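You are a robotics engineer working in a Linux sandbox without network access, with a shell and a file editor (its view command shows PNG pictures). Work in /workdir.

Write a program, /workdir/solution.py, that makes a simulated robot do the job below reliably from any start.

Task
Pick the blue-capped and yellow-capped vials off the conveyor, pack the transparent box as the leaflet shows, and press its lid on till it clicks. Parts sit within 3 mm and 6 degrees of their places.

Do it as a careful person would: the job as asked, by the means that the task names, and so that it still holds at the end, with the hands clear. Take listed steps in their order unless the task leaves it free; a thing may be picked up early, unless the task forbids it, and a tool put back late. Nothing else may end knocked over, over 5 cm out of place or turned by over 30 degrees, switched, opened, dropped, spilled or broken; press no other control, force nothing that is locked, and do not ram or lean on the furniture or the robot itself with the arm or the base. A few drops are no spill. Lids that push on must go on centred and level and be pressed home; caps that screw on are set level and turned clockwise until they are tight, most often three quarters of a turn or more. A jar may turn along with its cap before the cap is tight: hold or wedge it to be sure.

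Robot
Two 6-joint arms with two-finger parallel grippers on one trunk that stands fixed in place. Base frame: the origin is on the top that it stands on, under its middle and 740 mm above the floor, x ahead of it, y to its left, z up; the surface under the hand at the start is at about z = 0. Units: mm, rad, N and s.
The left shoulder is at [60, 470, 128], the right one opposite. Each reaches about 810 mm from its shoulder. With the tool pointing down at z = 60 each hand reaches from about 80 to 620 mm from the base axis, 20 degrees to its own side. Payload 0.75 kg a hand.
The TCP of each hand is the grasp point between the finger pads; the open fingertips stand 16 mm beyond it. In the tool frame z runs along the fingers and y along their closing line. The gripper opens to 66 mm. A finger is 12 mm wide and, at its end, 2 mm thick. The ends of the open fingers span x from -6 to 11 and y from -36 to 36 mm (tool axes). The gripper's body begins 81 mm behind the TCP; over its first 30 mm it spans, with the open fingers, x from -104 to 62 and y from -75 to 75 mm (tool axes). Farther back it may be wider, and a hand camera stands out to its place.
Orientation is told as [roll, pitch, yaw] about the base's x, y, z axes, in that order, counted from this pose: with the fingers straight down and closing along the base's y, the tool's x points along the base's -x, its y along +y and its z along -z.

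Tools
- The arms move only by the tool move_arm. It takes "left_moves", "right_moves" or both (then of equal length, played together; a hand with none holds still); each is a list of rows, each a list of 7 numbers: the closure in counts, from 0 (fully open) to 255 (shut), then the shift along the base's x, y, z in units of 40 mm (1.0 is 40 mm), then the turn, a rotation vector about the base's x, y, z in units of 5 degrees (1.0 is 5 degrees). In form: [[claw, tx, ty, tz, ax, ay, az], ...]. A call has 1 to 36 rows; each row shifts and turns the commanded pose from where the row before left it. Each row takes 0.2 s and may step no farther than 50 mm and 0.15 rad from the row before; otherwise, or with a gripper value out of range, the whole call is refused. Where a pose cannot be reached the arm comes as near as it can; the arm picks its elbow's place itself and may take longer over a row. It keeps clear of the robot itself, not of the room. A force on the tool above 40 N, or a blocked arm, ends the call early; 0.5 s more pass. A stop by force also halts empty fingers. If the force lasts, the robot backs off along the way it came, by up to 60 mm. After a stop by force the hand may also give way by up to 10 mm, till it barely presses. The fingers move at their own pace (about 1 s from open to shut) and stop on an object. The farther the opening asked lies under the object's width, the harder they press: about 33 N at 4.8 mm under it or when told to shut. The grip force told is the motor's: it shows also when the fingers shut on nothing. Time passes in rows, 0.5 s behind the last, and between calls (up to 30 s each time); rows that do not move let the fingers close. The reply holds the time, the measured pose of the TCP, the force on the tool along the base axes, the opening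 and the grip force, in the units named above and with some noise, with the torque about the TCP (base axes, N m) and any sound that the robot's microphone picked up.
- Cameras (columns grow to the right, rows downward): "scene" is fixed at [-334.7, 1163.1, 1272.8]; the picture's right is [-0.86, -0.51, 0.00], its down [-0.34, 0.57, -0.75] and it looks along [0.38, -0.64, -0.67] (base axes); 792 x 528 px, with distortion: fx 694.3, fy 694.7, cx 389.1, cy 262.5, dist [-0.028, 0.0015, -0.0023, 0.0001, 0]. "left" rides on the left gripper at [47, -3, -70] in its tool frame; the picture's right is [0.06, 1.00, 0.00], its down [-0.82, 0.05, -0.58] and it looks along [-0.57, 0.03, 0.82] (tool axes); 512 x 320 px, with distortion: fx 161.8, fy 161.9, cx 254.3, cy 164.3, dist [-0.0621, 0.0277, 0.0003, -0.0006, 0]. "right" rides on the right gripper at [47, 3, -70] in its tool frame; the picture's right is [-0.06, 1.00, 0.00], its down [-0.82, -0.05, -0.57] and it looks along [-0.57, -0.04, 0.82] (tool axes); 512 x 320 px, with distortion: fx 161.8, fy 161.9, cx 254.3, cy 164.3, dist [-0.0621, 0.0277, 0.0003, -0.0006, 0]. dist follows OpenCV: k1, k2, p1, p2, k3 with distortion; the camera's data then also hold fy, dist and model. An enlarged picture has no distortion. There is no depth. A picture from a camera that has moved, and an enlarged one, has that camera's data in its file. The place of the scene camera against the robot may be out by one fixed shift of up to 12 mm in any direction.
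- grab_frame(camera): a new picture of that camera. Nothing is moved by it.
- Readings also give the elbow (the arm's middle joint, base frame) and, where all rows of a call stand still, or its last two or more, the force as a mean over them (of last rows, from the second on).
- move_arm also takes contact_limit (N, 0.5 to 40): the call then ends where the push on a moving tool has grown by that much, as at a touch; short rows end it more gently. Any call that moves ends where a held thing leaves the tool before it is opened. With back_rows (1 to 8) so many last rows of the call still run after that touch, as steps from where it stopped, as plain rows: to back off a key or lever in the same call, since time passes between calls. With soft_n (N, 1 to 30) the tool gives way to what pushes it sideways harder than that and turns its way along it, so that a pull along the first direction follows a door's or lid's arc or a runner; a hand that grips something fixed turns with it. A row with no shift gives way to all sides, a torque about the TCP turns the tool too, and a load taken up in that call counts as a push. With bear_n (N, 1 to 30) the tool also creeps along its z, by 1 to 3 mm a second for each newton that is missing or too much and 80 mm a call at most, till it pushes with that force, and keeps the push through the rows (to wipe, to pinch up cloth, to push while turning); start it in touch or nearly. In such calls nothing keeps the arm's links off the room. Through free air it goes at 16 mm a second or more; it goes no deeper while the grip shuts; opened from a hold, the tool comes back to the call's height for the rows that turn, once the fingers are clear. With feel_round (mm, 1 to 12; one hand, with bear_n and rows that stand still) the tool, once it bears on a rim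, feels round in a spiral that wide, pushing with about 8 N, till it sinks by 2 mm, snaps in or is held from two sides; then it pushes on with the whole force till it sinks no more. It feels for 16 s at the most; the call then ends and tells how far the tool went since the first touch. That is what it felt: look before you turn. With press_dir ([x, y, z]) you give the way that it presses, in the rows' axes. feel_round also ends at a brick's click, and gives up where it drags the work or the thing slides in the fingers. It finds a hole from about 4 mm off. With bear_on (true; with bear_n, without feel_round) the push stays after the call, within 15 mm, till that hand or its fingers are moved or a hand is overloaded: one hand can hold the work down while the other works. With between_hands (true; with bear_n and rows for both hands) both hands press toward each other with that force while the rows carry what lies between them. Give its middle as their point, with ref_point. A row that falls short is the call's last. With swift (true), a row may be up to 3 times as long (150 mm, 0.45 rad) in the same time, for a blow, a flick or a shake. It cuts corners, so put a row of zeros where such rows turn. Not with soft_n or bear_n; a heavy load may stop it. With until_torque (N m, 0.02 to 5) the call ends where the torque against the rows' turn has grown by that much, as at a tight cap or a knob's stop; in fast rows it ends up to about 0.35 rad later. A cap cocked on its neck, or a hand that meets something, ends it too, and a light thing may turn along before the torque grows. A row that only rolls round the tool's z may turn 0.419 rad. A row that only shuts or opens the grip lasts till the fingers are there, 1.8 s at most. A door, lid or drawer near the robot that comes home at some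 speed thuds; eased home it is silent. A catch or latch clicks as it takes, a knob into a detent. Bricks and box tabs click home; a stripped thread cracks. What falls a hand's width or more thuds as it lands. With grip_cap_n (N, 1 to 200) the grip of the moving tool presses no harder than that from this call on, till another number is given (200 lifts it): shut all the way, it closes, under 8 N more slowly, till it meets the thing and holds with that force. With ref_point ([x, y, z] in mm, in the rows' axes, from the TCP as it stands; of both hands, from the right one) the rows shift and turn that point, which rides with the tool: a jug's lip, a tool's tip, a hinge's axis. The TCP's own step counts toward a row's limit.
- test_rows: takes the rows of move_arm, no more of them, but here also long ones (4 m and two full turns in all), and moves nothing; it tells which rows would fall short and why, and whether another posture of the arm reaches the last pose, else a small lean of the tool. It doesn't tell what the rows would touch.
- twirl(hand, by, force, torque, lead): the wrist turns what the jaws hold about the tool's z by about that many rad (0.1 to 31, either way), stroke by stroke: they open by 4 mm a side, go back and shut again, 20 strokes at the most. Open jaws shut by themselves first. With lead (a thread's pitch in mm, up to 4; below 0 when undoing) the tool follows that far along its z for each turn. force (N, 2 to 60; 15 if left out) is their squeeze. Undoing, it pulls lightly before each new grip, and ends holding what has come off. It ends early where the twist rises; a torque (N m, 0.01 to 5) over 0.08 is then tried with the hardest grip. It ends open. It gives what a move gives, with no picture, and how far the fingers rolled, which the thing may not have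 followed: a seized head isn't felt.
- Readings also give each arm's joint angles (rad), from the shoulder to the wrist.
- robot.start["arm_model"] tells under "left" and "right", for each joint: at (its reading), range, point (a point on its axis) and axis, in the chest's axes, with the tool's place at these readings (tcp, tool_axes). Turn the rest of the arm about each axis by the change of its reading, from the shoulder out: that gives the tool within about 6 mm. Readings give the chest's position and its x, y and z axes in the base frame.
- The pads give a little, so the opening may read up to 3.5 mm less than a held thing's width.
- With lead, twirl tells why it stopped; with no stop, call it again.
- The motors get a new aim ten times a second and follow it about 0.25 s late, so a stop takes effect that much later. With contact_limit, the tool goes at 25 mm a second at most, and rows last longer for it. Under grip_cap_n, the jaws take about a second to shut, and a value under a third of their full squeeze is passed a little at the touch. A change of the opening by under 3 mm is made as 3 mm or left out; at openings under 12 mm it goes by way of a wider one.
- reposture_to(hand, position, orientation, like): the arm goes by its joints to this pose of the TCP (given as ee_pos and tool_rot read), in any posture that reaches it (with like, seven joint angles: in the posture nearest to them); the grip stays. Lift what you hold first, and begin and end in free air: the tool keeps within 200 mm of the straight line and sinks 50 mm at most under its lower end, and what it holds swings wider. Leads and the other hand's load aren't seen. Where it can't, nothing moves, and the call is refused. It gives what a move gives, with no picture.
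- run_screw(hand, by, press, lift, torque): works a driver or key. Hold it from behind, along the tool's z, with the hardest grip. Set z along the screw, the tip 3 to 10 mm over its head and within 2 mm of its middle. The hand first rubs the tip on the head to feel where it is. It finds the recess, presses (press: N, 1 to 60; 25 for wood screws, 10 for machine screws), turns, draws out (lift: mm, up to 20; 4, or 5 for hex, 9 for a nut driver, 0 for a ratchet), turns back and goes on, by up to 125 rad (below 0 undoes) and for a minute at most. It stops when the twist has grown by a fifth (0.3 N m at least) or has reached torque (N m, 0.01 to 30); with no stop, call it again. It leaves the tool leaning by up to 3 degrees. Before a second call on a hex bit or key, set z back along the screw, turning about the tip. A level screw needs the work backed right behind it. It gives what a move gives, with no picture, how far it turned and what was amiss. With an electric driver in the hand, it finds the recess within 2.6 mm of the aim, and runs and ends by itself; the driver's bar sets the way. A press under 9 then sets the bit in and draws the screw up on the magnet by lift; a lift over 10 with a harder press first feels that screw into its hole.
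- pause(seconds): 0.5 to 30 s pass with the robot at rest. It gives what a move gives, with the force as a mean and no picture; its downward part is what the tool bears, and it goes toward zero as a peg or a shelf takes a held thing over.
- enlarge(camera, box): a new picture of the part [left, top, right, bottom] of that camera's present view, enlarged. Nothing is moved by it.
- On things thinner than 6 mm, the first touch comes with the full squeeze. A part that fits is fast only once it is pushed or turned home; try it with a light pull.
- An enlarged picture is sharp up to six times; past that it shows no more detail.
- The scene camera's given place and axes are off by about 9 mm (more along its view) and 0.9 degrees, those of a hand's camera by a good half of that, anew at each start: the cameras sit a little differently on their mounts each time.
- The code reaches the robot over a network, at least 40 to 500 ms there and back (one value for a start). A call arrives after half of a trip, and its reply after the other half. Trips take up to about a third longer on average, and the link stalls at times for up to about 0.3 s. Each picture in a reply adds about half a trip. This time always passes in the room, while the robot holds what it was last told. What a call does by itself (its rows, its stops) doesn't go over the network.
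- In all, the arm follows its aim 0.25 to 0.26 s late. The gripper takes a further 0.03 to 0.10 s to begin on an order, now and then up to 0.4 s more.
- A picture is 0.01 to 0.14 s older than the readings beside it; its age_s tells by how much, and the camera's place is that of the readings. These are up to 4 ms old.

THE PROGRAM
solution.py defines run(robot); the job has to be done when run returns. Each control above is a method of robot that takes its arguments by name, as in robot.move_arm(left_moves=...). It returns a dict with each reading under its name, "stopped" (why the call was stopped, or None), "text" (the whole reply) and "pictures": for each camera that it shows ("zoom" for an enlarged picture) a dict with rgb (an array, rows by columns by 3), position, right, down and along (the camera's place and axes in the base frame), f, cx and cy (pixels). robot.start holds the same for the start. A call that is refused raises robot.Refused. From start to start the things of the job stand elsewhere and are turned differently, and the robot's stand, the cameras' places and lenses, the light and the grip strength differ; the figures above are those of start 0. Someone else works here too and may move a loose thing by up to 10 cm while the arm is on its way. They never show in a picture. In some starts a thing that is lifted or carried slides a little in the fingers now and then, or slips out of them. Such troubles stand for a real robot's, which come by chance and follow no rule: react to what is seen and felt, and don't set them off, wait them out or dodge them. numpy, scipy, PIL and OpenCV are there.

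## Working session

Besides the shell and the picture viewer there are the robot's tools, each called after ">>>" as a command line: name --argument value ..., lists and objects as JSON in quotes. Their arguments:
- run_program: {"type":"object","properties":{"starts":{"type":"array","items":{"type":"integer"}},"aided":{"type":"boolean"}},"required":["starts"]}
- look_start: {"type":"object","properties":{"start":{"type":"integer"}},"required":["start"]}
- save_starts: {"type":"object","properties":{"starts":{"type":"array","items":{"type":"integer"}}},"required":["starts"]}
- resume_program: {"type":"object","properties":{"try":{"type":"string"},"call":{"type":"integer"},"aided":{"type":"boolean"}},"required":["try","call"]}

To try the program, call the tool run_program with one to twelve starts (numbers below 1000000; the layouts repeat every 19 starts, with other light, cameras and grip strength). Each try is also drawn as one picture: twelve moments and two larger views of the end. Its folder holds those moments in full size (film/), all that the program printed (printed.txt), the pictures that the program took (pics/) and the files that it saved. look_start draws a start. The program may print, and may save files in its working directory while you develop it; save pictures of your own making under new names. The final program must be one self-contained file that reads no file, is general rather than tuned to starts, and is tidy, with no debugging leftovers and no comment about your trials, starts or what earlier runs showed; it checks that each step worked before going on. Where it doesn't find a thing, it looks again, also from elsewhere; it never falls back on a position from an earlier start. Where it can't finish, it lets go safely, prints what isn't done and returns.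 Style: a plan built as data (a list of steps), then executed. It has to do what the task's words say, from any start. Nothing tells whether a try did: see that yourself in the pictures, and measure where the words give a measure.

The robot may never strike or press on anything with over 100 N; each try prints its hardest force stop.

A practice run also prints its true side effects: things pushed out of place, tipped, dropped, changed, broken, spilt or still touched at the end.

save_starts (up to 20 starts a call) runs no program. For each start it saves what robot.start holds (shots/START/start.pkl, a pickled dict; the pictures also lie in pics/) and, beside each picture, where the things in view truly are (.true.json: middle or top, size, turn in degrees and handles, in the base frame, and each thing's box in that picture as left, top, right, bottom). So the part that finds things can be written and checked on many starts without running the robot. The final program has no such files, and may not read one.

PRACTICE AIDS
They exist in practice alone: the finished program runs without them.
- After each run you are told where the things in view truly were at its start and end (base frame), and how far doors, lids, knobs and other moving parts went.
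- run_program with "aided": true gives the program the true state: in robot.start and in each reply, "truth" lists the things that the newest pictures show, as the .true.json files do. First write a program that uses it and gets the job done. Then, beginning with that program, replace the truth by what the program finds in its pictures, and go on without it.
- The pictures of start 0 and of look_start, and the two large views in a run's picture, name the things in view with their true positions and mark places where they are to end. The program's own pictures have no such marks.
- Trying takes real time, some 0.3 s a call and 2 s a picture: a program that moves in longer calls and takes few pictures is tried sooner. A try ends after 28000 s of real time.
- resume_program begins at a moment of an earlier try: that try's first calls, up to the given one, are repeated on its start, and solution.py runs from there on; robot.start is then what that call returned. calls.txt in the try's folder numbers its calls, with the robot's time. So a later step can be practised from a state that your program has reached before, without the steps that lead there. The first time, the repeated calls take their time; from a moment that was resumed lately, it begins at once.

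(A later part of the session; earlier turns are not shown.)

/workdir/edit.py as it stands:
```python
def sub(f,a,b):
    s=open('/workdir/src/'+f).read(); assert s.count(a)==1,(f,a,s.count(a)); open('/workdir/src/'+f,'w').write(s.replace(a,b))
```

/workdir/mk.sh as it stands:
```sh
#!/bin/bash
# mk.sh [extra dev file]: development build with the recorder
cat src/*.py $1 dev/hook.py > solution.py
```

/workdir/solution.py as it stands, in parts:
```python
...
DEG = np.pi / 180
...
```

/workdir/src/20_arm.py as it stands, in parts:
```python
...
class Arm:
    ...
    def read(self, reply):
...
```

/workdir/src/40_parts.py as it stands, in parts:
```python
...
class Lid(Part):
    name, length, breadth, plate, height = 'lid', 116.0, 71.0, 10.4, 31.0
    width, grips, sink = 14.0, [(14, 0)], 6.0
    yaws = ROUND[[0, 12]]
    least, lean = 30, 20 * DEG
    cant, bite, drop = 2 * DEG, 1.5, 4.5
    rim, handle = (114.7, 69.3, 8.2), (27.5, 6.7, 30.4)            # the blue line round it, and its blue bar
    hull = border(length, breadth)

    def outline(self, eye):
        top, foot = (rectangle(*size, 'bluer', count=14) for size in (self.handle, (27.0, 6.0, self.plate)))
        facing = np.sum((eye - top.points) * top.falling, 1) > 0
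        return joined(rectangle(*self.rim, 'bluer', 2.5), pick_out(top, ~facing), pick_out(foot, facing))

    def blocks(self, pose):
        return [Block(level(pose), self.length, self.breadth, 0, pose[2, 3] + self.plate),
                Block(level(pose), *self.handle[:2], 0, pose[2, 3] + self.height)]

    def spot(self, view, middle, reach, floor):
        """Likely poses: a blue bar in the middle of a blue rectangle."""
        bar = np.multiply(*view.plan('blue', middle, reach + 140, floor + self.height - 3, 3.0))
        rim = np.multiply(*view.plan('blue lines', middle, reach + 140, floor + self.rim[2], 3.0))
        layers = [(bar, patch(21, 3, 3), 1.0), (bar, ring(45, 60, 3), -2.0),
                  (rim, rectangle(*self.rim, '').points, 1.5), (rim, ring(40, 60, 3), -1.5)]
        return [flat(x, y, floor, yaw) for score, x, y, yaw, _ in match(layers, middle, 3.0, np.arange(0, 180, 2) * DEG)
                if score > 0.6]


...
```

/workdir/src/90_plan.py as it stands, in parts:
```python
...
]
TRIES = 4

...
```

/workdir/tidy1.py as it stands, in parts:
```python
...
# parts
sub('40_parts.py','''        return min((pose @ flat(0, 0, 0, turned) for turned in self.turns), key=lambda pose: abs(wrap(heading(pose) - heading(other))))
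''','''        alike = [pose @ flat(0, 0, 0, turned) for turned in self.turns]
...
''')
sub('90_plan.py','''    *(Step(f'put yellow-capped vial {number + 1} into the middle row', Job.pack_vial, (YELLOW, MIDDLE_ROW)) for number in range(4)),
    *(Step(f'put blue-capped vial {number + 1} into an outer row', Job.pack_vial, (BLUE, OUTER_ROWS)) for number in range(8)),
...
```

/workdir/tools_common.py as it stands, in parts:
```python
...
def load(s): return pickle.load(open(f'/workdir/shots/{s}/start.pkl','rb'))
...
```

```bash
cd /workdir && cat slides.py; grep -l "left the tool\|slipped out" runs/*/log.txt runs/*/printed.txt 2>/dev/null; python st.py 040_start575 | cut -c1-260
```

```text
import re,glob,sys,numpy as np
num=r'-?\d+\.?\d*'; n=0
for d in sorted(sum((glob.glob(f'/workdir/runs/{a}*') for a in sys.argv[1:]),[])):
    try: L=open(d+'/log.txt').read().split('\n')
    except OSError: continue
    for l in L:
        if ' grasp ' in l:
            kind=l.split()[3]; m=re.search(r'lean (\S+) z (\S+)',l); lean,z=float(m[1]),float(m[2]); seq=[]; n+=1
        if 'load at' in l and seq is not None:
            v=np.array([float(x) for x in re.findall(num,l.split('x,y')[1])]); seq.append(v)
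            if len(seq)==1 and (abs(v[3]+lean)>3.5 or v[2]-(z-9*np.cos(lean*np.pi/180)-2.5*np.sin(lean*np.pi/180))>3): print(d[-12:],l[:6],kind,'first',v[:6],lean,z)
            if len(seq)>1 and (abs(v[2]-seq[-2][2])>0.8 or abs(v[3]-seq[-2][3])>1.5 or abs(v[0]-seq[-2][0])>0.8): print(d[-12:],l[:6],kind,len(seq),seq[-2][:6],v[:6])
        if 'nudge miss' in l and seq and len(seq)>=2: seq=None
        if 'slipped' in l or 'no longer' in l and 'TROUBLE' in l: print(d[-12:],l[:90])
print(n)
runs/039_start567/log.txt
runs/040_start575/log.txt
runs/015_start0/printed.txt
runs/039_start567/printed.txt
runs/040_start575/printed.txt
== 040_start575
  30 l i c1.0 L10 | (x-0.2 y-0.0 h30.1 s-10 r-0.1 0.98) w29.0 2.9 0.4 1.5[z+6] <1.6@55> 2.5[z+4] 2.7 2.6 2.5 2.4 2.4 <2.4@-0>
  93 l y c3.7 L25 | 2.1 (x0.6 y-0.2 h43.3 s-25 r0.5 0.94) w20.6 H0.6 1.1 H0.2 0.9 0.6 1.5 (x1.1 y-0.0 h42.8 s-24 r1.4 0.72) <1.5@8> 1.3 <1.6@0>
 118 r y c0.1 L10 | 0.2 (x0.3 y0.2 h35.9 s-10 r0.4 1.00) w22.4 H0.4 0.8 H0.3 1.9 2.0 0.2 1.1 <0.7@7> 1.0 (x0.4 y0.2 h35.7 s-10 r0.3 0.62) <0.8@0>
 144 l y c0.0 L10 | 0.8 (x-0.6 y0.0 h35.3 s-10 r0.2 1.00) w22.4 H0.6 1.4 H0.2 0.2 0.1 <0.5@8> 0.6 <0.5@0>
 169 r y c0.1 L15 | (x0.5 y0.2 h35.9 s-15 r-0.3 1.00) w22.3 H0.5 0.9 H0.0 1.4 0.8 0.6 1.3 <1.9@8> 1.4 <1.5@2>
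 195 r b c2.0 L30 | (x0.2 y0.2 h38.0 s-30 r-0.1 1.00) w22.3 H0.4 1.5 H0.2 0.7 0.7 1.4 0.4 <0.5@7> 1.3 <1.4@1>
 219 l b c0.7 L20 | 1.8 (x0.7 y0.1 h37.0 s-20 r-0.1 1.00) w22.3 H0.5 0.9 H0.3 1.8[z-3] 0.7 0.4 0.5 <0.5@8> 0.7 <0.6@1>
 245 l b c4.3 L10 | 0.4 (x0.3 y-0.0 h42.7 s-10 r0.1 0.99) w20.3 H0.8 1.1 H0.4 1.0 0.1 0.3 <0.8@7> 0.3 (x0.2 y-0.0 h42.8 s-10 r0.4 0.63) <0.1@1>
 270 l b c1.4 L10 | 1.0 (x0.7 y-0.0 h35.6 s-10 r0.3 0.99) w22.4 H1.1 0.8 H0.5 1.4 0.4 0.4 <0.3@8> 0.6 <1.2@2>
 294 r b c1.3 L0 | 0.4 (x0.9 y0.1 h35.5 s0 r0.1 0.89) w22.4 H0.5 0.3 H0.2 0.9 0.8 0.4 0.5 <0.3@7> 0.3 <0.3@1>
 320 r b c1.3 L15 | (x0.8 y0.2 h36.6 s-15 r-0.2 1.00) w22.3 H0.5 0.6 H0.2 0.7 0.6 0.5 <0.3@8> 0.8 (x1.3 y0.2 h36.7 s-15 r-0.5 0.66) <0.6@1>
 343 r b c2.7 L10 | (x-0.4 y0.1 h35.9 s-10 r0.1 1.00) w22.3 H1.4 0.8 H0.4 0.9 1.4 1.4 1.3 <1.6@9> 1.9 (x-1.1 y0.1 h37.2 s-10 r0.0 0.61) <2.1@1>
 367 l b c2.1 L5 | (x-0.5 y0.2 h42.6 s-5 r-0.1 0.99) w20.3 H2.5 0.5 H0.4 0.1 0.6 <0.7@9> 1.1 <1.0@2>
 393 r d c1.0 L10 | (x-0.7 y0.1 h31.4 s-10 r-0.1 1.00) w18.0 H2.1 0.6 H0.4 1.1 0.9 0.5 0.7 <0.6@12> 0.8 <0.5@-0>
 419 r l c2.5 L10 |
      [429]    ## ['stopped in row 9 (right hand): the held thing left the tool; the commanded pose is now the measured one']
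      
      [429] TROUBLE the right arm was stopped in row 9 (right hand): the held thing left the tool
      
 432 r l c4.3 L10 | 0.3 (x0.6 y-0.1 h21.7 s-10 r-0.1 0.98) w13.3 0.6 0.9 1.5 1.9 1.4[z+3] <1.9@4> 1.5[z+3] 1.7[z+3] 1.7[z+3] 1.7[z+3] 1.8[z+3] 1.8[z+3] <2.1@3>
      [466] TROUBLE the lid does not click
       2.3 0.5
 476 r l c6.3 L20 |
      [486]    ## ['stopped in row 8 (right hand): the held thing left the tool; the commanded pose is now the measured one']
      
      [486] TROUBLE the right arm was stopped in row 8 (right hand): the held thing left the tool
      
 489 r l c8.0 L25 | (x-0.4 y-0.1 h23.1 s-25 r0.1 0.92) w13.3 (x-0.6 y0.3 h33.8 s-26 r0.4 0.91) 0.4 1.2 0.4 0.6 <0.3@1> <0.3@1> snap
transfers 18 blocked 0
```

```bash
cd /workdir && grep -n "left the tool\|slipped out" runs/039_start567/log.txt runs/015_start0/printed.txt | cut -c1-220; python - <<'EOF'
import pickle,numpy as np
for run,calls in (('040_start575',list(range(426,431))+list(range(440,448))+list(range(483,488))+list(range(496,504))),('039_start567',list(range(434,440)))):
    st,log=pickle.load(open(f'runs/{run}/rec.pkl','rb'))
    print(run)
    for c in calls:
        n,k,r=log[c-1]
        if n=='move_arm': print(c,len(k.get('right_moves',[])),'t',r['time'],r['right_ee_pos'],r['right_gripper_width'],r['right_grip_force'],r['right_ft_force'],r['stopped'],r.get('heard'))
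        else: print(c,n)
EOF
python vw.py 040_575 "[425,431,438,443,444,447,482,488,495,500,503]" 3 1
```

```text
runs/039_start567/log.txt:320:[438]    ## ['stopped in row 8 (right hand): the held thing left the tool; the commanded pose is now the measured one']
runs/039_start567/log.txt:321:[438]   ! pick the right arm was stopped in row 8 (right hand): the held thing left the tool
runs/039_start567/log.txt:322:[438] TROUBLE the right arm was stopped in row 8 (right hand): the held thing left the tool
runs/015_start0/printed.txt:25:stopped in row 6 (left hand): the held thing left the tool; the commanded pose is now the measured one
040_start575
426 8 t 715.7 [259.6, -421.9, 32.0] 28.0 0.0 [0.6, -0.8, 6.4] None None
427 3 t 717.2 [259.3, -421.9, 31.7] 13.3 29.1 [1.9, -2.6, 9.6] None None
428 3 t 718.4 [259.3, -421.9, 31.7] 13.3 29.2 [2.9, -1.2, 11.2] None None
429 9 t 721.7 [260.6, -420.9, 126.2] 0.0 22.5 [3.1, 0.2, 1.7] stopped in row 9 (right hand): the held thing left the tool; the commanded pose is now the measured one None
430 3 t 723.3 [260.5, -421.0, 126.0] 30.0 0.0 [2.8, -0.1, 1.8] None None
440 3 t 747.4 [259.4, -426.3, 31.1] 28.0 0.2 [-8.2, -1.8, -0.7] None None
441 3 t 748.8 [260.1, -426.5, 31.0] 13.3 28.7 [-7.8, -1.5, -0.4] None None
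442 3 t 750.0 [260.4, -426.4, 31.1] 13.3 28.7 [-6.5, -1.8, -0.8] None None
443 8 t 752.4 [260.3, -424.4, 106.3] 13.3 28.5 [1.6, 0.9, -9.3] None None
444 grab_frame
445 33 t 760.0 [275.6, -28.9, 177.7] 13.3 29.4 [-8.0, -13.9, -6.8] None None
446 9 t 762.6 [274.1, -28.3, 116.0] 13.3 28.9 [0.2, -0.1, 2.9] None None
447 grab_frame
483 8 t 835.5 [267.1, -422.2, 35.3] 27.8 0.0 [0.3, -1.3, 6.1] None None
484 3 t 837.0 [267.3, -422.3, 35.0] 13.3 29.5 [1.3, -2.0, 10.0] None None
485 3 t 838.2 [267.3, -422.3, 35.0] 13.3 28.8 [1.3, -1.3, 10.7] None None
486 8 t 840.8 [268.0, -422.0, 112.0] 0.0 23.0 [2.6, 0.3, 2.0] stopped in row 8 (right hand): the held thing left the tool; the commanded pose is now the measured one None
487 3 t 842.4 [267.9, -422.0, 111.8] 30.0 0.2 [1.2, -0.1, 0.9] None None
496 8 t 865.0 [253.6, -424.0, 32.2] 28.0 0.0 [1.0, 2.1, 5.0] None None
497 3 t 866.4 [253.5, -424.8, 31.7] 13.3 29.7 [1.8, 2.9, 10.4] None None
498 3 t 867.7 [253.4, -424.8, 31.7] 13.3 28.7 [1.3, 2.8, 10.2] None None
499 8 t 870.0 [254.3, -421.6, 106.2] 13.3 29.4 [0.5, 1.1, -8.4] None None
500 grab_frame
501 33 t 877.9 [275.6, -32.8, 179.0] 13.3 28.9 [-6.8, -10.6, -5.6] None None
502 8 t 880.2 [274.4, -33.1, 119.1] 13.3 29.1 [1.4, 1.3, 3.1] None None
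503 grab_frame
039_start567
434 grab_frame
435 8 t 696.3 [171.3, -247.6, 31.4] 27.5 0.0 [0.6, 1.6, 5.2] None None
436 3 t 697.7 [171.5, -247.5, 30.9] 13.5 20.0 [2.1, 0.9, 9.9] None None
437 3 t 698.9 [171.5, -247.5, 30.9] 13.5 20.1 [2.0, 0.7, 9.4] None None
438 8 t 701.4 [170.3, -245.4, 106.0] 0.0 15.9 [-0.9, -1.7, -0.9] stopped in row 8 (right hand): the held thing left the tool; the commanded pose is now the measured one None
439 3 t 702.9 [170.4, -245.5, 106.0] 30.1 0.1 [-1.9, -1.9, -1.8] None None
```

View /workdir/tmp/v.png

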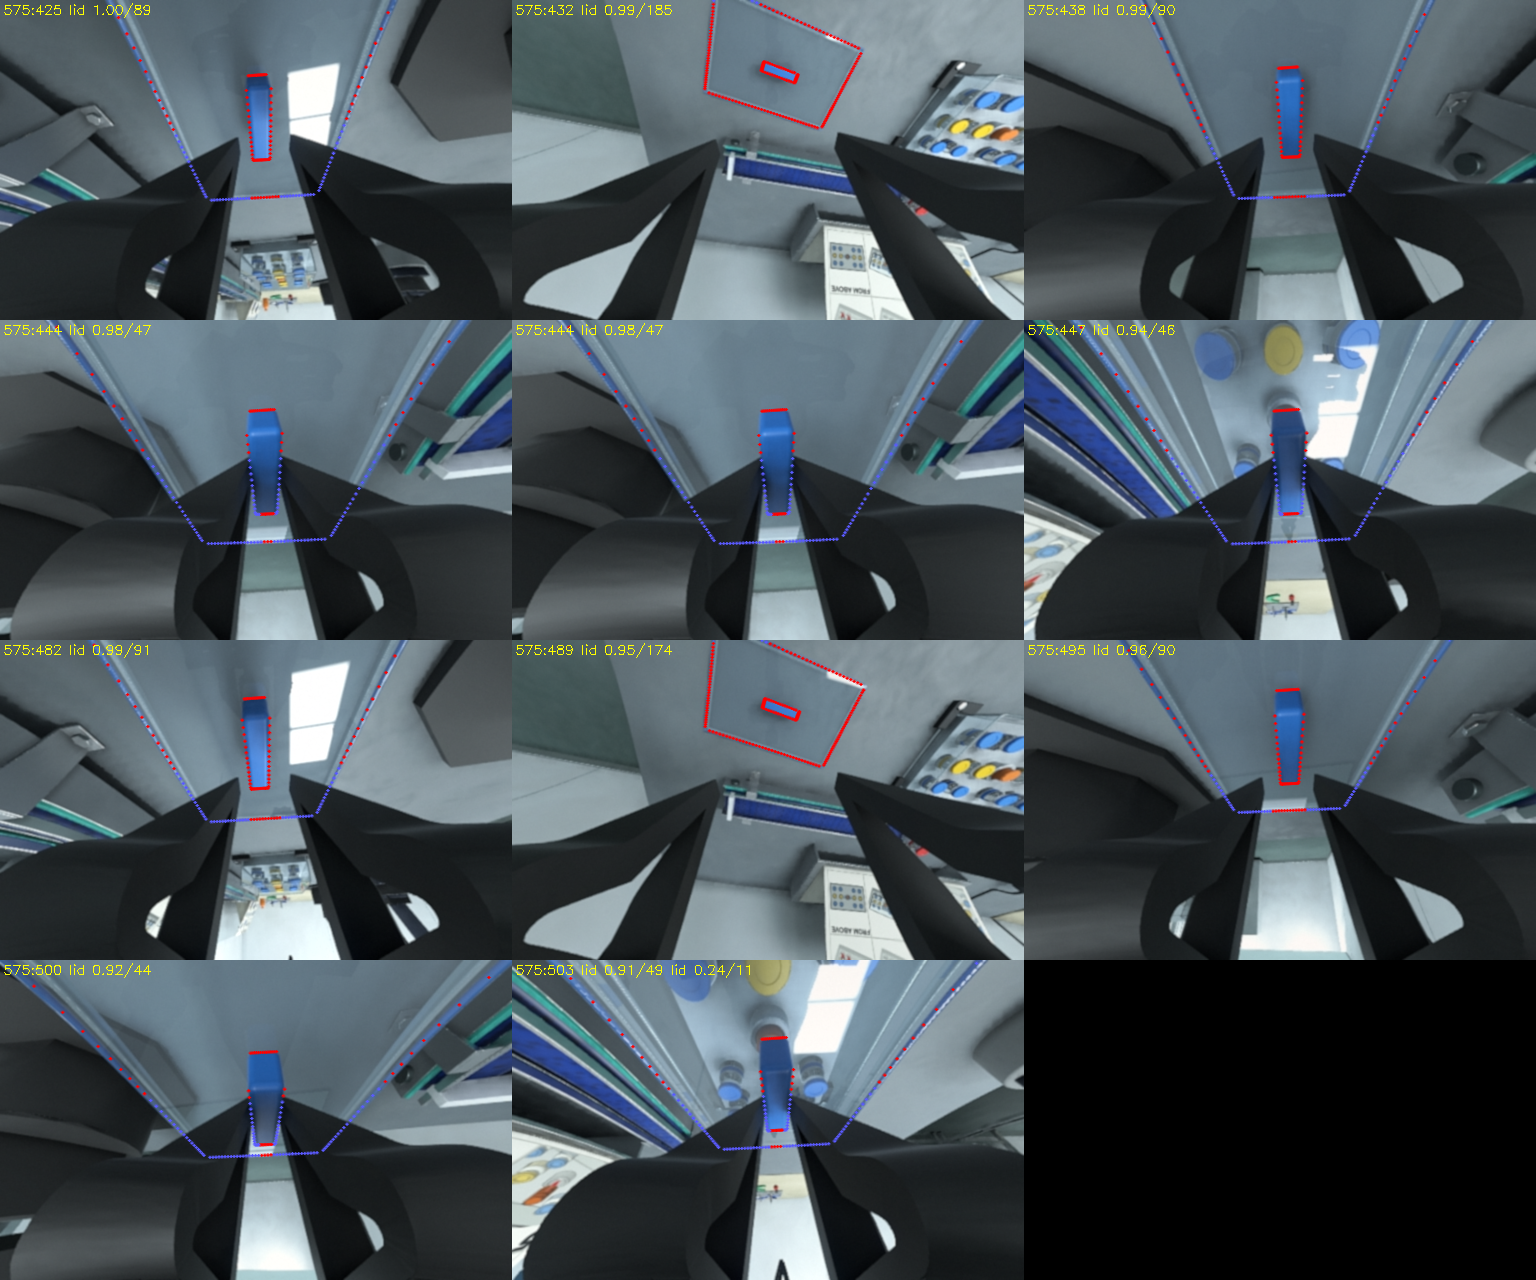

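```bash
cd /workdir && cat > tmp/lidstat.py <<'EOF'
import re,glob,numpy as np,sys
num=r'-?\d+\.?\d*'
for d in sorted(sum((glob.glob(f'/workdir/runs/{a}*') for a in sys.argv[1:]),[])):
    try: L=open(d+'/log.txt').read().split('\n')
    except OSError: continue
    lid=False; S=[]; F=[]
    for l in L:
        if ' grasp ' in l: lid=l.split()[3]=='lid'; S=[]; F=[]
        if not lid: continue
        if 'sinks True' in l: S.append(np.array([float(x) for x in re.findall(num,l.split('off')[1])]))
        if 'sinks False' in l: S=[]
        if ' bear ' in l: F.append(l.split()[2])
        if 'heard: snap' in l or 'does not click' in l and 'TROUBLE' in l:
            print(d[-12:], 'snap' if 'snap' in l else 'NONE', F[-1] if 'snap' in l else '  ', ' | '.join('xy %5.1f %5.1f z %4.1f tilt %5.2f %5.2f yaw %5.2f'%tuple(s) for s in S[-2:]))
EOF
python tmp/lidstat.py 02 03 04
```

```text
022_start101 snap 12 
022_start102 snap 24 
022_start107 snap 19 
022_start108 snap 19 
023_start112 snap 19 xy  -0.4   0.7 z  1.6 tilt -0.14 -0.03 yaw -0.07 | xy  -0.4   0.6 z  1.6 tilt -0.18 -0.02 yaw -0.06
023_start114 snap 19 xy  -0.1  -0.1 z  4.1 tilt -1.11 -0.01 yaw -0.14 | xy   0.4   1.1 z  1.8 tilt -0.32  0.10 yaw -0.00
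023_start115 snap 19 xy  -0.0  -0.4 z  4.0 tilt  0.29 -0.15 yaw -0.10 | xy  -0.0  -0.2 z  2.3 tilt  0.13 -0.03 yaw  0.06
023_start116 snap 12 xy  -0.2  -1.2 z  1.8 tilt  0.25  0.28 yaw -0.03 | xy  -0.2  -1.2 z  1.6 tilt  0.26  0.26 yaw  0.03
023_start118 snap 12 xy  -0.0  -0.0 z  2.5 tilt  0.39 -0.14 yaw -0.03 | xy   0.7  -0.1 z  1.9 tilt  0.43 -0.08 yaw  0.07
023_start119 snap 12 xy  -0.1  -0.5 z  1.4 tilt -0.06 -0.15 yaw  0.09 | xy  -0.1  -0.5 z  1.3 tilt -0.11 -0.18 yaw  0.13
023_start120 snap 12 xy   0.3  -0.4 z  2.2 tilt  0.24  0.07 yaw -0.20 | xy   0.4  -0.4 z  2.1 tilt  0.24  0.02 yaw -0.23
023_start121 snap 12 xy  -0.1  -1.2 z  1.7 tilt  0.03 -0.26 yaw  0.11 | xy  -0.2  -1.2 z  1.7 tilt  0.11 -0.26 yaw  0.16
023_start122 snap 12 xy   0.1  -0.1 z  2.2 tilt  0.11  0.31 yaw -0.41 | xy   0.2   0.0 z  2.1 tilt  0.12  0.26 yaw -0.43
023_start123 snap 19 xy   0.6  -0.7 z  1.8 tilt -0.22 -0.36 yaw  0.14 | xy   0.6  -0.7 z  1.7 tilt -0.29 -0.32 yaw  0.17
024_start124 snap 12 xy   0.0  -1.0 z  1.6 tilt  0.12 -0.22 yaw  0.01 | xy   0.0  -1.1 z  1.5 tilt  0.07 -0.19 yaw -0.08
024_start125 snap 19 xy   0.2   0.6 z  2.9 tilt -0.20 -0.04 yaw -0.20 | xy   0.0   0.5 z  1.3 tilt -0.23  0.06 yaw -0.14
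024_start126 snap 12 xy   0.5  -0.9 z  2.0 tilt -0.36 -0.09 yaw -0.00 | xy   0.5  -0.9 z  2.0 tilt -0.39 -0.09 yaw  0.00
024_start127 snap 24 xy   0.6  -1.0 z  1.4 tilt -0.00 -0.09 yaw  0.08 | xy   0.7  -1.0 z  1.3 tilt -0.04 -0.10 yaw  0.15
024_start128 snap 19 xy   0.1  -0.5 z  1.8 tilt  0.27 -0.03 yaw -0.12 | xy   0.1  -0.5 z  1.7 tilt  0.27  0.00 yaw -0.07
024_start129 snap 19 xy   0.6   0.0 z  2.4 tilt -0.10 -0.14 yaw -0.05 | xy   0.6   0.1 z  2.3 tilt -0.10 -0.14 yaw  0.03
024_start130 snap 19 xy   0.5  -0.8 z  2.0 tilt -0.09  0.08 yaw  0.10 | xy   0.5  -1.0 z  1.8 tilt -0.06  0.07 yaw  0.15
024_start131 snap 19 xy  -0.3  -0.7 z  3.6 tilt  0.02 -0.00 yaw  0.26 | xy   0.8  -0.6 z  1.2 tilt  0.07 -0.15 yaw -0.01
024_start132 snap 12 xy  -0.2  -0.2 z  2.0 tilt  0.30  0.26 yaw  0.12 | xy  -0.2  -0.3 z  2.0 tilt  0.27  0.17 yaw  0.17
024_start134 snap 19 xy  -0.1   0.6 z  3.3 tilt -0.13 -0.04 yaw  0.06 | xy  -0.4   0.3 z  1.3 tilt  0.02  0.14 yaw  0.22
024_start136 snap 12 xy   0.3  -0.7 z  2.1 tilt  0.29 -0.04 yaw -0.06 | xy   0.3  -0.7 z  2.1 tilt  0.32 -0.04 yaw -0.06
024_start155 snap 12 xy   0.1  -1.1 z  1.5 tilt -0.03  0.02 yaw -0.16 | xy   0.2  -1.1 z  1.4 tilt -0.01  0.01 yaw -0.12
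025_start128 snap 19 xy   0.3  -1.2 z  1.9 tilt  0.15 -0.07 yaw -0.11 | xy   0.3  -1.1 z  1.9 tilt  0.15 -0.06 yaw -0.08
026_start200 snap 19 xy  -0.3   1.0 z  4.0 tilt  0.21  0.02 yaw -0.29 | xy   0.1   1.4 z  3.0 tilt  0.30  0.05 yaw  0.12
026_start201 snap 19 xy   0.8  -0.4 z  3.3 tilt  0.06  0.08 yaw -0.11 | xy   0.8  -0.4 z  1.9 tilt  0.04  0.01 yaw -0.20
026_start202 snap 19 xy  -0.6  -0.1 z  4.1 tilt -0.64  0.19 yaw -0.13 | xy   0.6   1.2 z  1.9 tilt -0.22 -0.06 yaw  0.08
026_start203 snap 19 xy   0.6   0.8 z  2.3 tilt  0.14  0.06 yaw  0.08 | xy   0.6   0.9 z  2.1 tilt  0.10  0.08 yaw  0.09
026_start204 snap 19 xy   0.8  -0.2 z  0.7 tilt -0.02 -0.20 yaw  0.10 | xy   0.8  -0.2 z  0.7 tilt -0.01 -0.21 yaw  0.09
026_start205 snap 19 xy  -0.1   0.5 z  3.6 tilt  0.27  0.19 yaw  0.00 | xy   0.8   0.2 z  1.4 tilt  0.07 -0.13 yaw  0.21
026_start206 snap 19 xy   0.7  -0.4 z  0.5 tilt -0.00 -0.04 yaw  0.16 | xy   0.7  -0.3 z  0.5 tilt -0.01 -0.05 yaw  0.18
026_start207 snap 19 xy  -0.5  -0.2 z  2.8 tilt -0.08 -0.05 yaw  0.19 | xy  -0.3  -0.0 z  2.4 tilt  0.15 -0.02 yaw  0.12
026_start209 snap 19 xy   0.0  -0.7 z  1.6 tilt -0.17  0.02 yaw  0.02 | xy   0.1  -0.7 z  1.5 tilt -0.18  0.03 yaw  0.03
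026_start210 snap 12 xy  -0.2  -0.1 z  2.8 tilt -0.05 -0.30 yaw  0.14 | xy  -0.2   0.2 z  2.3 tilt  0.02 -0.23 yaw  0.15
026_start211 snap 12 xy   0.3   0.0 z  1.4 tilt -0.32  0.10 yaw -0.04 | xy   0.2   0.0 z  1.4 tilt -0.38  0.08 yaw -0.05
/032_start12 snap 19 xy   1.5   0.3 z  2.1 tilt  0.25 -0.47 yaw  0.17 | xy   1.5   0.1 z  1.9 tilt  0.18 -0.44 yaw  0.19
032_start208 snap 12 xy   0.6  -0.0 z  1.4 tilt  0.14  0.03 yaw  0.02 | xy   0.6   0.0 z  1.3 tilt  0.18 -0.05 yaw  0.05
032_start320 snap 19 xy  -0.1   0.1 z  3.8 tilt -0.02  0.14 yaw -0.07 | xy   0.5  -0.2 z  1.6 tilt -0.36 -0.18 yaw -0.01
032_start331 snap 19 xy   0.5   1.0 z  4.0 tilt  0.31 -0.38 yaw  0.02 | xy  -0.1  -0.1 z  1.9 tilt  0.18 -0.10 yaw  0.06
032_start333 snap 12 xy  -0.5   0.4 z  1.5 tilt -0.26 -0.16 yaw -0.12 | xy  -0.5   0.5 z  1.5 tilt -0.19 -0.18 yaw -0.16
032_start349 snap 19 xy  -0.1  -0.5 z  1.7 tilt -0.01 -0.05 yaw -0.03 | xy  -0.1  -0.5 z  1.6 tilt -0.10 -0.10 yaw -0.01
032_start352 snap 12 xy   0.1  -0.5 z  1.4 tilt  0.06 -0.02 yaw  0.24 | xy   0.1  -0.5 z  1.5 tilt  0.14 -0.00 yaw  0.26
032_start371 snap 12 xy   0.0  -0.5 z  2.0 tilt -0.23  0.02 yaw -0.09 | xy   0.0  -0.5 z  2.0 tilt -0.22 -0.06 yaw -0.01
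032_start378 snap 19 xy  -0.7   0.9 z  3.2 tilt  0.56 -0.05 yaw  0.02 | xy  -0.5   1.1 z  2.9 tilt -0.00 -0.31 yaw  0.13
032_start388 snap 19 xy   0.5   1.4 z  3.4 tilt  0.29 -0.29 yaw  0.20 | xy   1.2   0.5 z  1.1 tilt  0.08 -0.24 yaw -0.15
032_start391 snap 19 xy   0.3  -0.6 z  1.4 tilt -0.26 -0.01 yaw -0.21 | xy   0.4  -0.5 z  1.3 tilt -0.27 -0.05 yaw -0.20
032_start398 snap 12 xy   0.3  -0.1 z  2.5 tilt  0.06 -0.22 yaw  0.12 | xy   0.2  -0.1 z  2.4 tilt  0.04 -0.21 yaw  0.12
039_start506 snap 12 xy   0.0   0.8 z  3.3 tilt -0.06 -0.25 yaw -0.01 | xy   0.1   1.1 z  1.7 tilt -0.22 -0.13 yaw  0.20
039_start520 snap 12 xy  -0.3  -0.9 z  2.6 tilt  0.43 -0.26 yaw  0.17 | xy  -0.2  -0.5 z  1.7 tilt -0.21  0.00 yaw -0.15
039_start521 snap 19 xy   1.1   0.6 z  2.7 tilt -0.58 -0.32 yaw -0.18 | xy   1.1   1.3 z  1.3 tilt  0.02 -0.28 yaw -0.13
039_start534 NONE    xy   1.1   2.2 z  3.5 tilt  1.07  0.00 yaw  0.02 | xy   0.7   2.4 z  3.0 tilt  1.31 -0.18 yaw -0.23
039_start534 snap 12 xy   0.3  -1.0 z  1.6 tilt  0.07  0.11 yaw -0.06 | xy   0.4  -1.0 z  1.5 tilt  0.08  0.19 yaw -0.08
039_start538 snap 12 xy   0.3  -0.7 z  1.8 tilt  0.25 -0.01 yaw -0.20 | xy   0.3  -0.8 z  1.7 tilt  0.28  0.00 yaw -0.20
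039_start539 snap 19 xy   0.6  -1.0 z  1.8 tilt -0.13 -0.08 yaw -0.01 | xy   0.6  -1.0 z  1.8 tilt -0.13 -0.12 yaw -0.08
039_start550 snap 19 xy   0.1   0.6 z  1.0 tilt  0.03 -0.32 yaw -0.15 | xy   0.1   0.7 z  1.1 tilt  0.26 -0.30 yaw -0.03
039_start553 snap 12 xy   0.3  -0.2 z  1.2 tilt  0.03 -0.29 yaw -0.10 | xy   0.2  -0.1 z  1.3 tilt  0.28 -0.31 yaw -0.06
039_start554 snap 19 xy   0.0  -1.4 z  1.5 tilt  0.08  0.08 yaw -0.33 | xy   0.0  -1.4 z  1.4 tilt  0.17  0.07 yaw -0.26
039_start560 snap 19 xy   0.1   0.3 z  1.9 tilt -0.30  0.05 yaw  0.05 | xy   0.1   0.2 z  1.8 tilt -0.40  0.10 yaw  0.02
039_start567 snap 19 xy   0.3   0.4 z  1.8 tilt  0.04 -0.27 yaw  0.39 | xy   0.3   0.5 z  1.8 tilt -0.07 -0.27 yaw  0.43
039_start568 snap 19 xy  -0.6   1.0 z  2.1 tilt  0.47 -0.03 yaw -0.03 | xy  -0.6   0.9 z  2.1 tilt  0.46 -0.04 yaw -0.04
040_start333 snap 19 xy   0.6   0.5 z  1.4 tilt -0.02 -0.18 yaw -0.17 | xy   0.6   0.5 z  1.4 tilt -0.10 -0.16 yaw -0.22
040_start349 snap 12 xy   0.1  -1.1 z  1.7 tilt -0.21 -0.19 yaw  0.04 | xy   0.0  -1.1 z  1.5 tilt -0.19 -0.23 yaw -0.01
040_start388 snap 12 xy   0.4  -0.8 z  2.7 tilt  0.20 -0.34 yaw -0.10 | xy   0.5  -0.4 z  1.5 tilt  0.14 -0.31 yaw -0.13
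040_start520 snap 19 xy   0.8  -1.5 z  1.9 tilt -0.21  0.09 yaw -0.27 | xy   0.8  -1.5 z  1.9 tilt -0.21  0.09 yaw -0.27
040_start522 snap 19 xy   0.7  -1.2 z  3.0 tilt -1.12 -0.07 yaw  0.41 | xy   0.7   0.8 z  1.5 tilt -0.09  0.03 yaw  0.22
040_start525 snap 19 xy  -0.2   1.2 z  3.5 tilt -0.50 -0.09 yaw  0.21 | xy  -0.1   2.3 z  1.7 tilt  0.26 -0.03 yaw  0.20
040_start534 NONE    xy   0.8   1.5 z  3.5 tilt  1.16 -0.09 yaw -0.29 | xy   1.1   2.9 z  3.1 tilt  1.46 -0.16 yaw -0.31
040_start534 snap 12 xy   0.4  -1.1 z  2.1 tilt -0.04 -0.20 yaw -0.13 | xy   0.3  -1.0 z  2.0 tilt -0.04 -0.22 yaw -0.11
040_start541 snap 19 xy  -0.7  -1.0 z  4.0 tilt -0.10 -0.24 yaw  0.21 | xy   0.4  -0.4 z  0.6 tilt -0.16 -0.19 yaw  0.38
040_start553 snap 12 xy   0.7  -0.4 z  1.9 tilt  0.29 -0.27 yaw -0.22 | xy   0.7  -0.3 z  2.0 tilt  0.63 -0.27 yaw -0.21
040_start554 snap 12 xy   0.2   0.1 z  4.2 tilt  0.49  0.08 yaw -0.10 | xy   0.7  -0.5 z  2.1 tilt -0.10 -0.12 yaw -0.12
040_start567 snap 19 xy  -0.6   1.3 z  4.4 tilt -0.21  0.30 yaw -0.25 | xy   0.9   1.1 z  1.1 tilt  0.05 -0.07 yaw -0.07
040_start575 NONE    xy  -0.1   1.9 z  4.5 tilt  0.90 -0.29 yaw  0.19 | xy   0.5   2.1 z  3.3 tilt  1.36 -0.31 yaw  0.08
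040_start575 snap 19 xy   0.1  -0.3 z  1.3 tilt -0.05 -0.02 yaw  0.13 | xy   0.1  -0.2 z  1.2 tilt -0.12 -0.01 yaw  0.09
```

```bash
cd /workdir && python slides.py 023 024 026 032 039 040 | cut -c1-200 | grep -v "desicc\|vial\|capped" | head -60; echo; python slides.py 023 024 026 032 039 040 | grep -c "capped"; python slides.py 023 024 026 032 039 040 | grep "capped\|desicc" | grep first | head -20
```

```text
024_start127 [42]   insert first [-0.44  0.06 35.2  -0.1   0.1   0.99] 0.0 38.0
024_start127 [477]  lid 2 [  1.38   0.47  21.2  -25.2   -0.3    0.81] [  0.89   0.82  28.1  -25.1    0.3    0.93]
024_start129 [457]  lid 2 [-1.00e-02  2.40e-01  2.39e+01 -3.50e+01  2.00e-01  8.70e-01] [  0.84   0.25  23.1  -34.9    0.5    0.85]
026_start200 [449]  lid first [-1.96 -0.14 20.9  -4.8   0.1   0.76] 0.0 30.0
026_start200 [510]  lid 2 [ 2.05  0.04 19.9   0.2   0.1   0.85] [-0.63  0.13 20.4  -0.4   0.2   0.81]
026_start209 [449]  lid 2 [ -0.03   0.04  22.1  -24.9   -0.2    0.9 ] [ -0.18   0.03  26.3  -25.1    0.2    0.96]
032_start331 [45]   insert 2 [-3.00e-01  1.00e-02  2.77e+01  3.00e-01 -0.00e+00  9.90e-01] [-1.46  0.12 27.7   0.3  -0.1   0.99]
039_start520 [473]  lid first [ -0.24  -0.05  26.9  -15.2    0.     0.9 ] 15.0 31.9
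039_start567 [455]  lid 2 [  0.69   0.07  21.8  -25.3   -0.1    0.98] [  0.68   0.1   27.1  -25.     0.     0.92]
040_start349 [36] TROUBLE the insert is no longer where it was
040_start575 [503]  lid 2 [ -0.36  -0.09  23.1  -25.3    0.1    0.92] [ -0.63   0.29  33.8  -25.5    0.4    0.91]
1085

22
```

```bash
cd /workdir && python - <<'EOF'
from edit import sub
sub('40_parts.py', "cant, bite, drop = 2 * DEG, 1.5, 4.5", "cant, bite, drop = 1 * DEG, 1.5, 4.5")
sub('90_plan.py', "TRIES = 4", "TRIES = 8")
EOF
./mk.sh && python -c "import ast;ast.parse(open('solution.py').read())" && cp -r src old/src_041; grep -n "heard\|def recover" src/*.py; awk -F'[][]' '$2>=28 && $2<=75' runs/040_start349/log.txt | cut -c1-200
```

```text
src/20_arm.py:50:        self.heard = ''
src/20_arm.py:116:        self.heard += str(reply.get('heard') or '')
src/60_hands.py:231:                clicked = 'snap' in arm.heard or 'click' in arm.heard
src/70_job.py:176:            arm.heard = ''
src/70_job.py:189:    def recover(self):
[28] learn left box 0.77 [183.67 -21.93   0.  ] 90.08 share 0.90 n 180
[30] learn left box 0.80 [183.81 -22.     0.  ] 90.09 share 1.00 n 214
[30] STEP 2 put the insert into the box
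[30] found insert [169.97 277.25   0.  ] 36
[30] grasp left insert [169.97 277.25   0.  ] -> [183.81 -22.     4.  ] cost 0.8 lean 5 z 38.8
[36]   measured None
[36]   ! pick the insert is no longer where it was
[36] TROUBLE the insert is no longer where it was
[38] STEP 2 put the insert into the box
[40] found insert [ 88.6  329.89   0.  ] 36
[40] grasp left insert [ 88.6  329.89   0.  ] -> [183.81 -22.     4.  ] cost 18.6 lean 35 z 40.6
[45]    ## ["left hand out of reach, approached as far as the arm can: row 19 (row 19: the arm would meet the robot's body; short by 10.0 mm and 0.0 rad)"]
[46]   measured [-0.22 -0.3   0.13 -0.12  0.01 -0.05]
[47]    ## ["left hand out of reach, approached as far as the arm can: row 2 (row 2: the arm would meet the robot's body; short by 7.0 mm and 0.0 rad)"]
[48]    ## ["left hand out of reach, approached as far as the arm can: row 2 (row 2: the arm would meet the robot's body; short by 4.0 mm and 0.0 rad)"]
[48]     nudge miss [ 1.24  3.49 42.98  1.01 -0.43  0.22] z 74.9 F [0.6 0.7 3.7]
[49]    ## ["left hand out of reach, approached as far as the arm can: row 2 (row 2: the arm would meet the robot's body; short by 4.0 mm and 0.0 rad)"]
[49]     nudge miss [ 1.14  3.69 42.75  1.05 -0.39  0.27] z 74.6 F [-0.5  0.3  3.9]
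[49]   ! pick the fingers do not get down round the insert
[49] TROUBLE the fingers do not get down round the insert
[51] STEP 2 put the insert into the box
[53] found insert [ 88.38 330.08   0.  ] 36
[53] grasp left insert [ 88.38 330.08   0.  ] -> [183.81 -22.     4.  ] cost 20.4 lean 35 z 40.6
[59]   measured [ 0.67 -0.56  0.19 -0.08 -0.01  0.06]
[63]   drawn to [ 89.05 279.52   0.19] 26 [-2.7  7.  -0.1]
[65]   load at pinch x,y 0.86 -0.03 height 31.6 swing -34.5 roll 0.1 share 0.92 n 132 w 28.8
[65]   picked width 28.8 held [18.76 -0.06 25.99]
[69]   load at pinch x,y 0.88 -0.21 height 31.6 swing -34.6 roll 0.0 share 0.85 n 122 w 28.8
[69]   holder kept
[70]     nudge miss [-0.48 -0.06  0.81 -0.02  0.12 -0.09] z 73.8 F [-2.7  3.5  0.9]
[71]   load at pinch x,y 0.87 -0.22 height 31.6 swing -34.5 roll 0.0 share 0.85 n 123 w 28.8
[71]   holder kept
[72]     nudge miss [ 0.2  -0.22  2.06 -0.16 -0.   -0.25] z 70.1 F [ 1.2 -2.9  3.5]
[73]     nudge miss [ 0.16  1.29 -1.16 -0.01 -0.13  0.05] z 51.8 F [ 0.7 -1.6  4.1]
[74]   load at pinch x,y 0.88 -0.21 height 31.6 swing -34.6 roll 0.0 share 0.87 n 125 w 28.8
[74]   sinks True off [ 0.48  1.44 47.68  0.03 -0.19  0.08]
[75]     nudge miss [-0.9   2.29  1.29 -0.76 -0.61 -0.51] z 5.8 F [ 3.7 -5.   5.6]
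```

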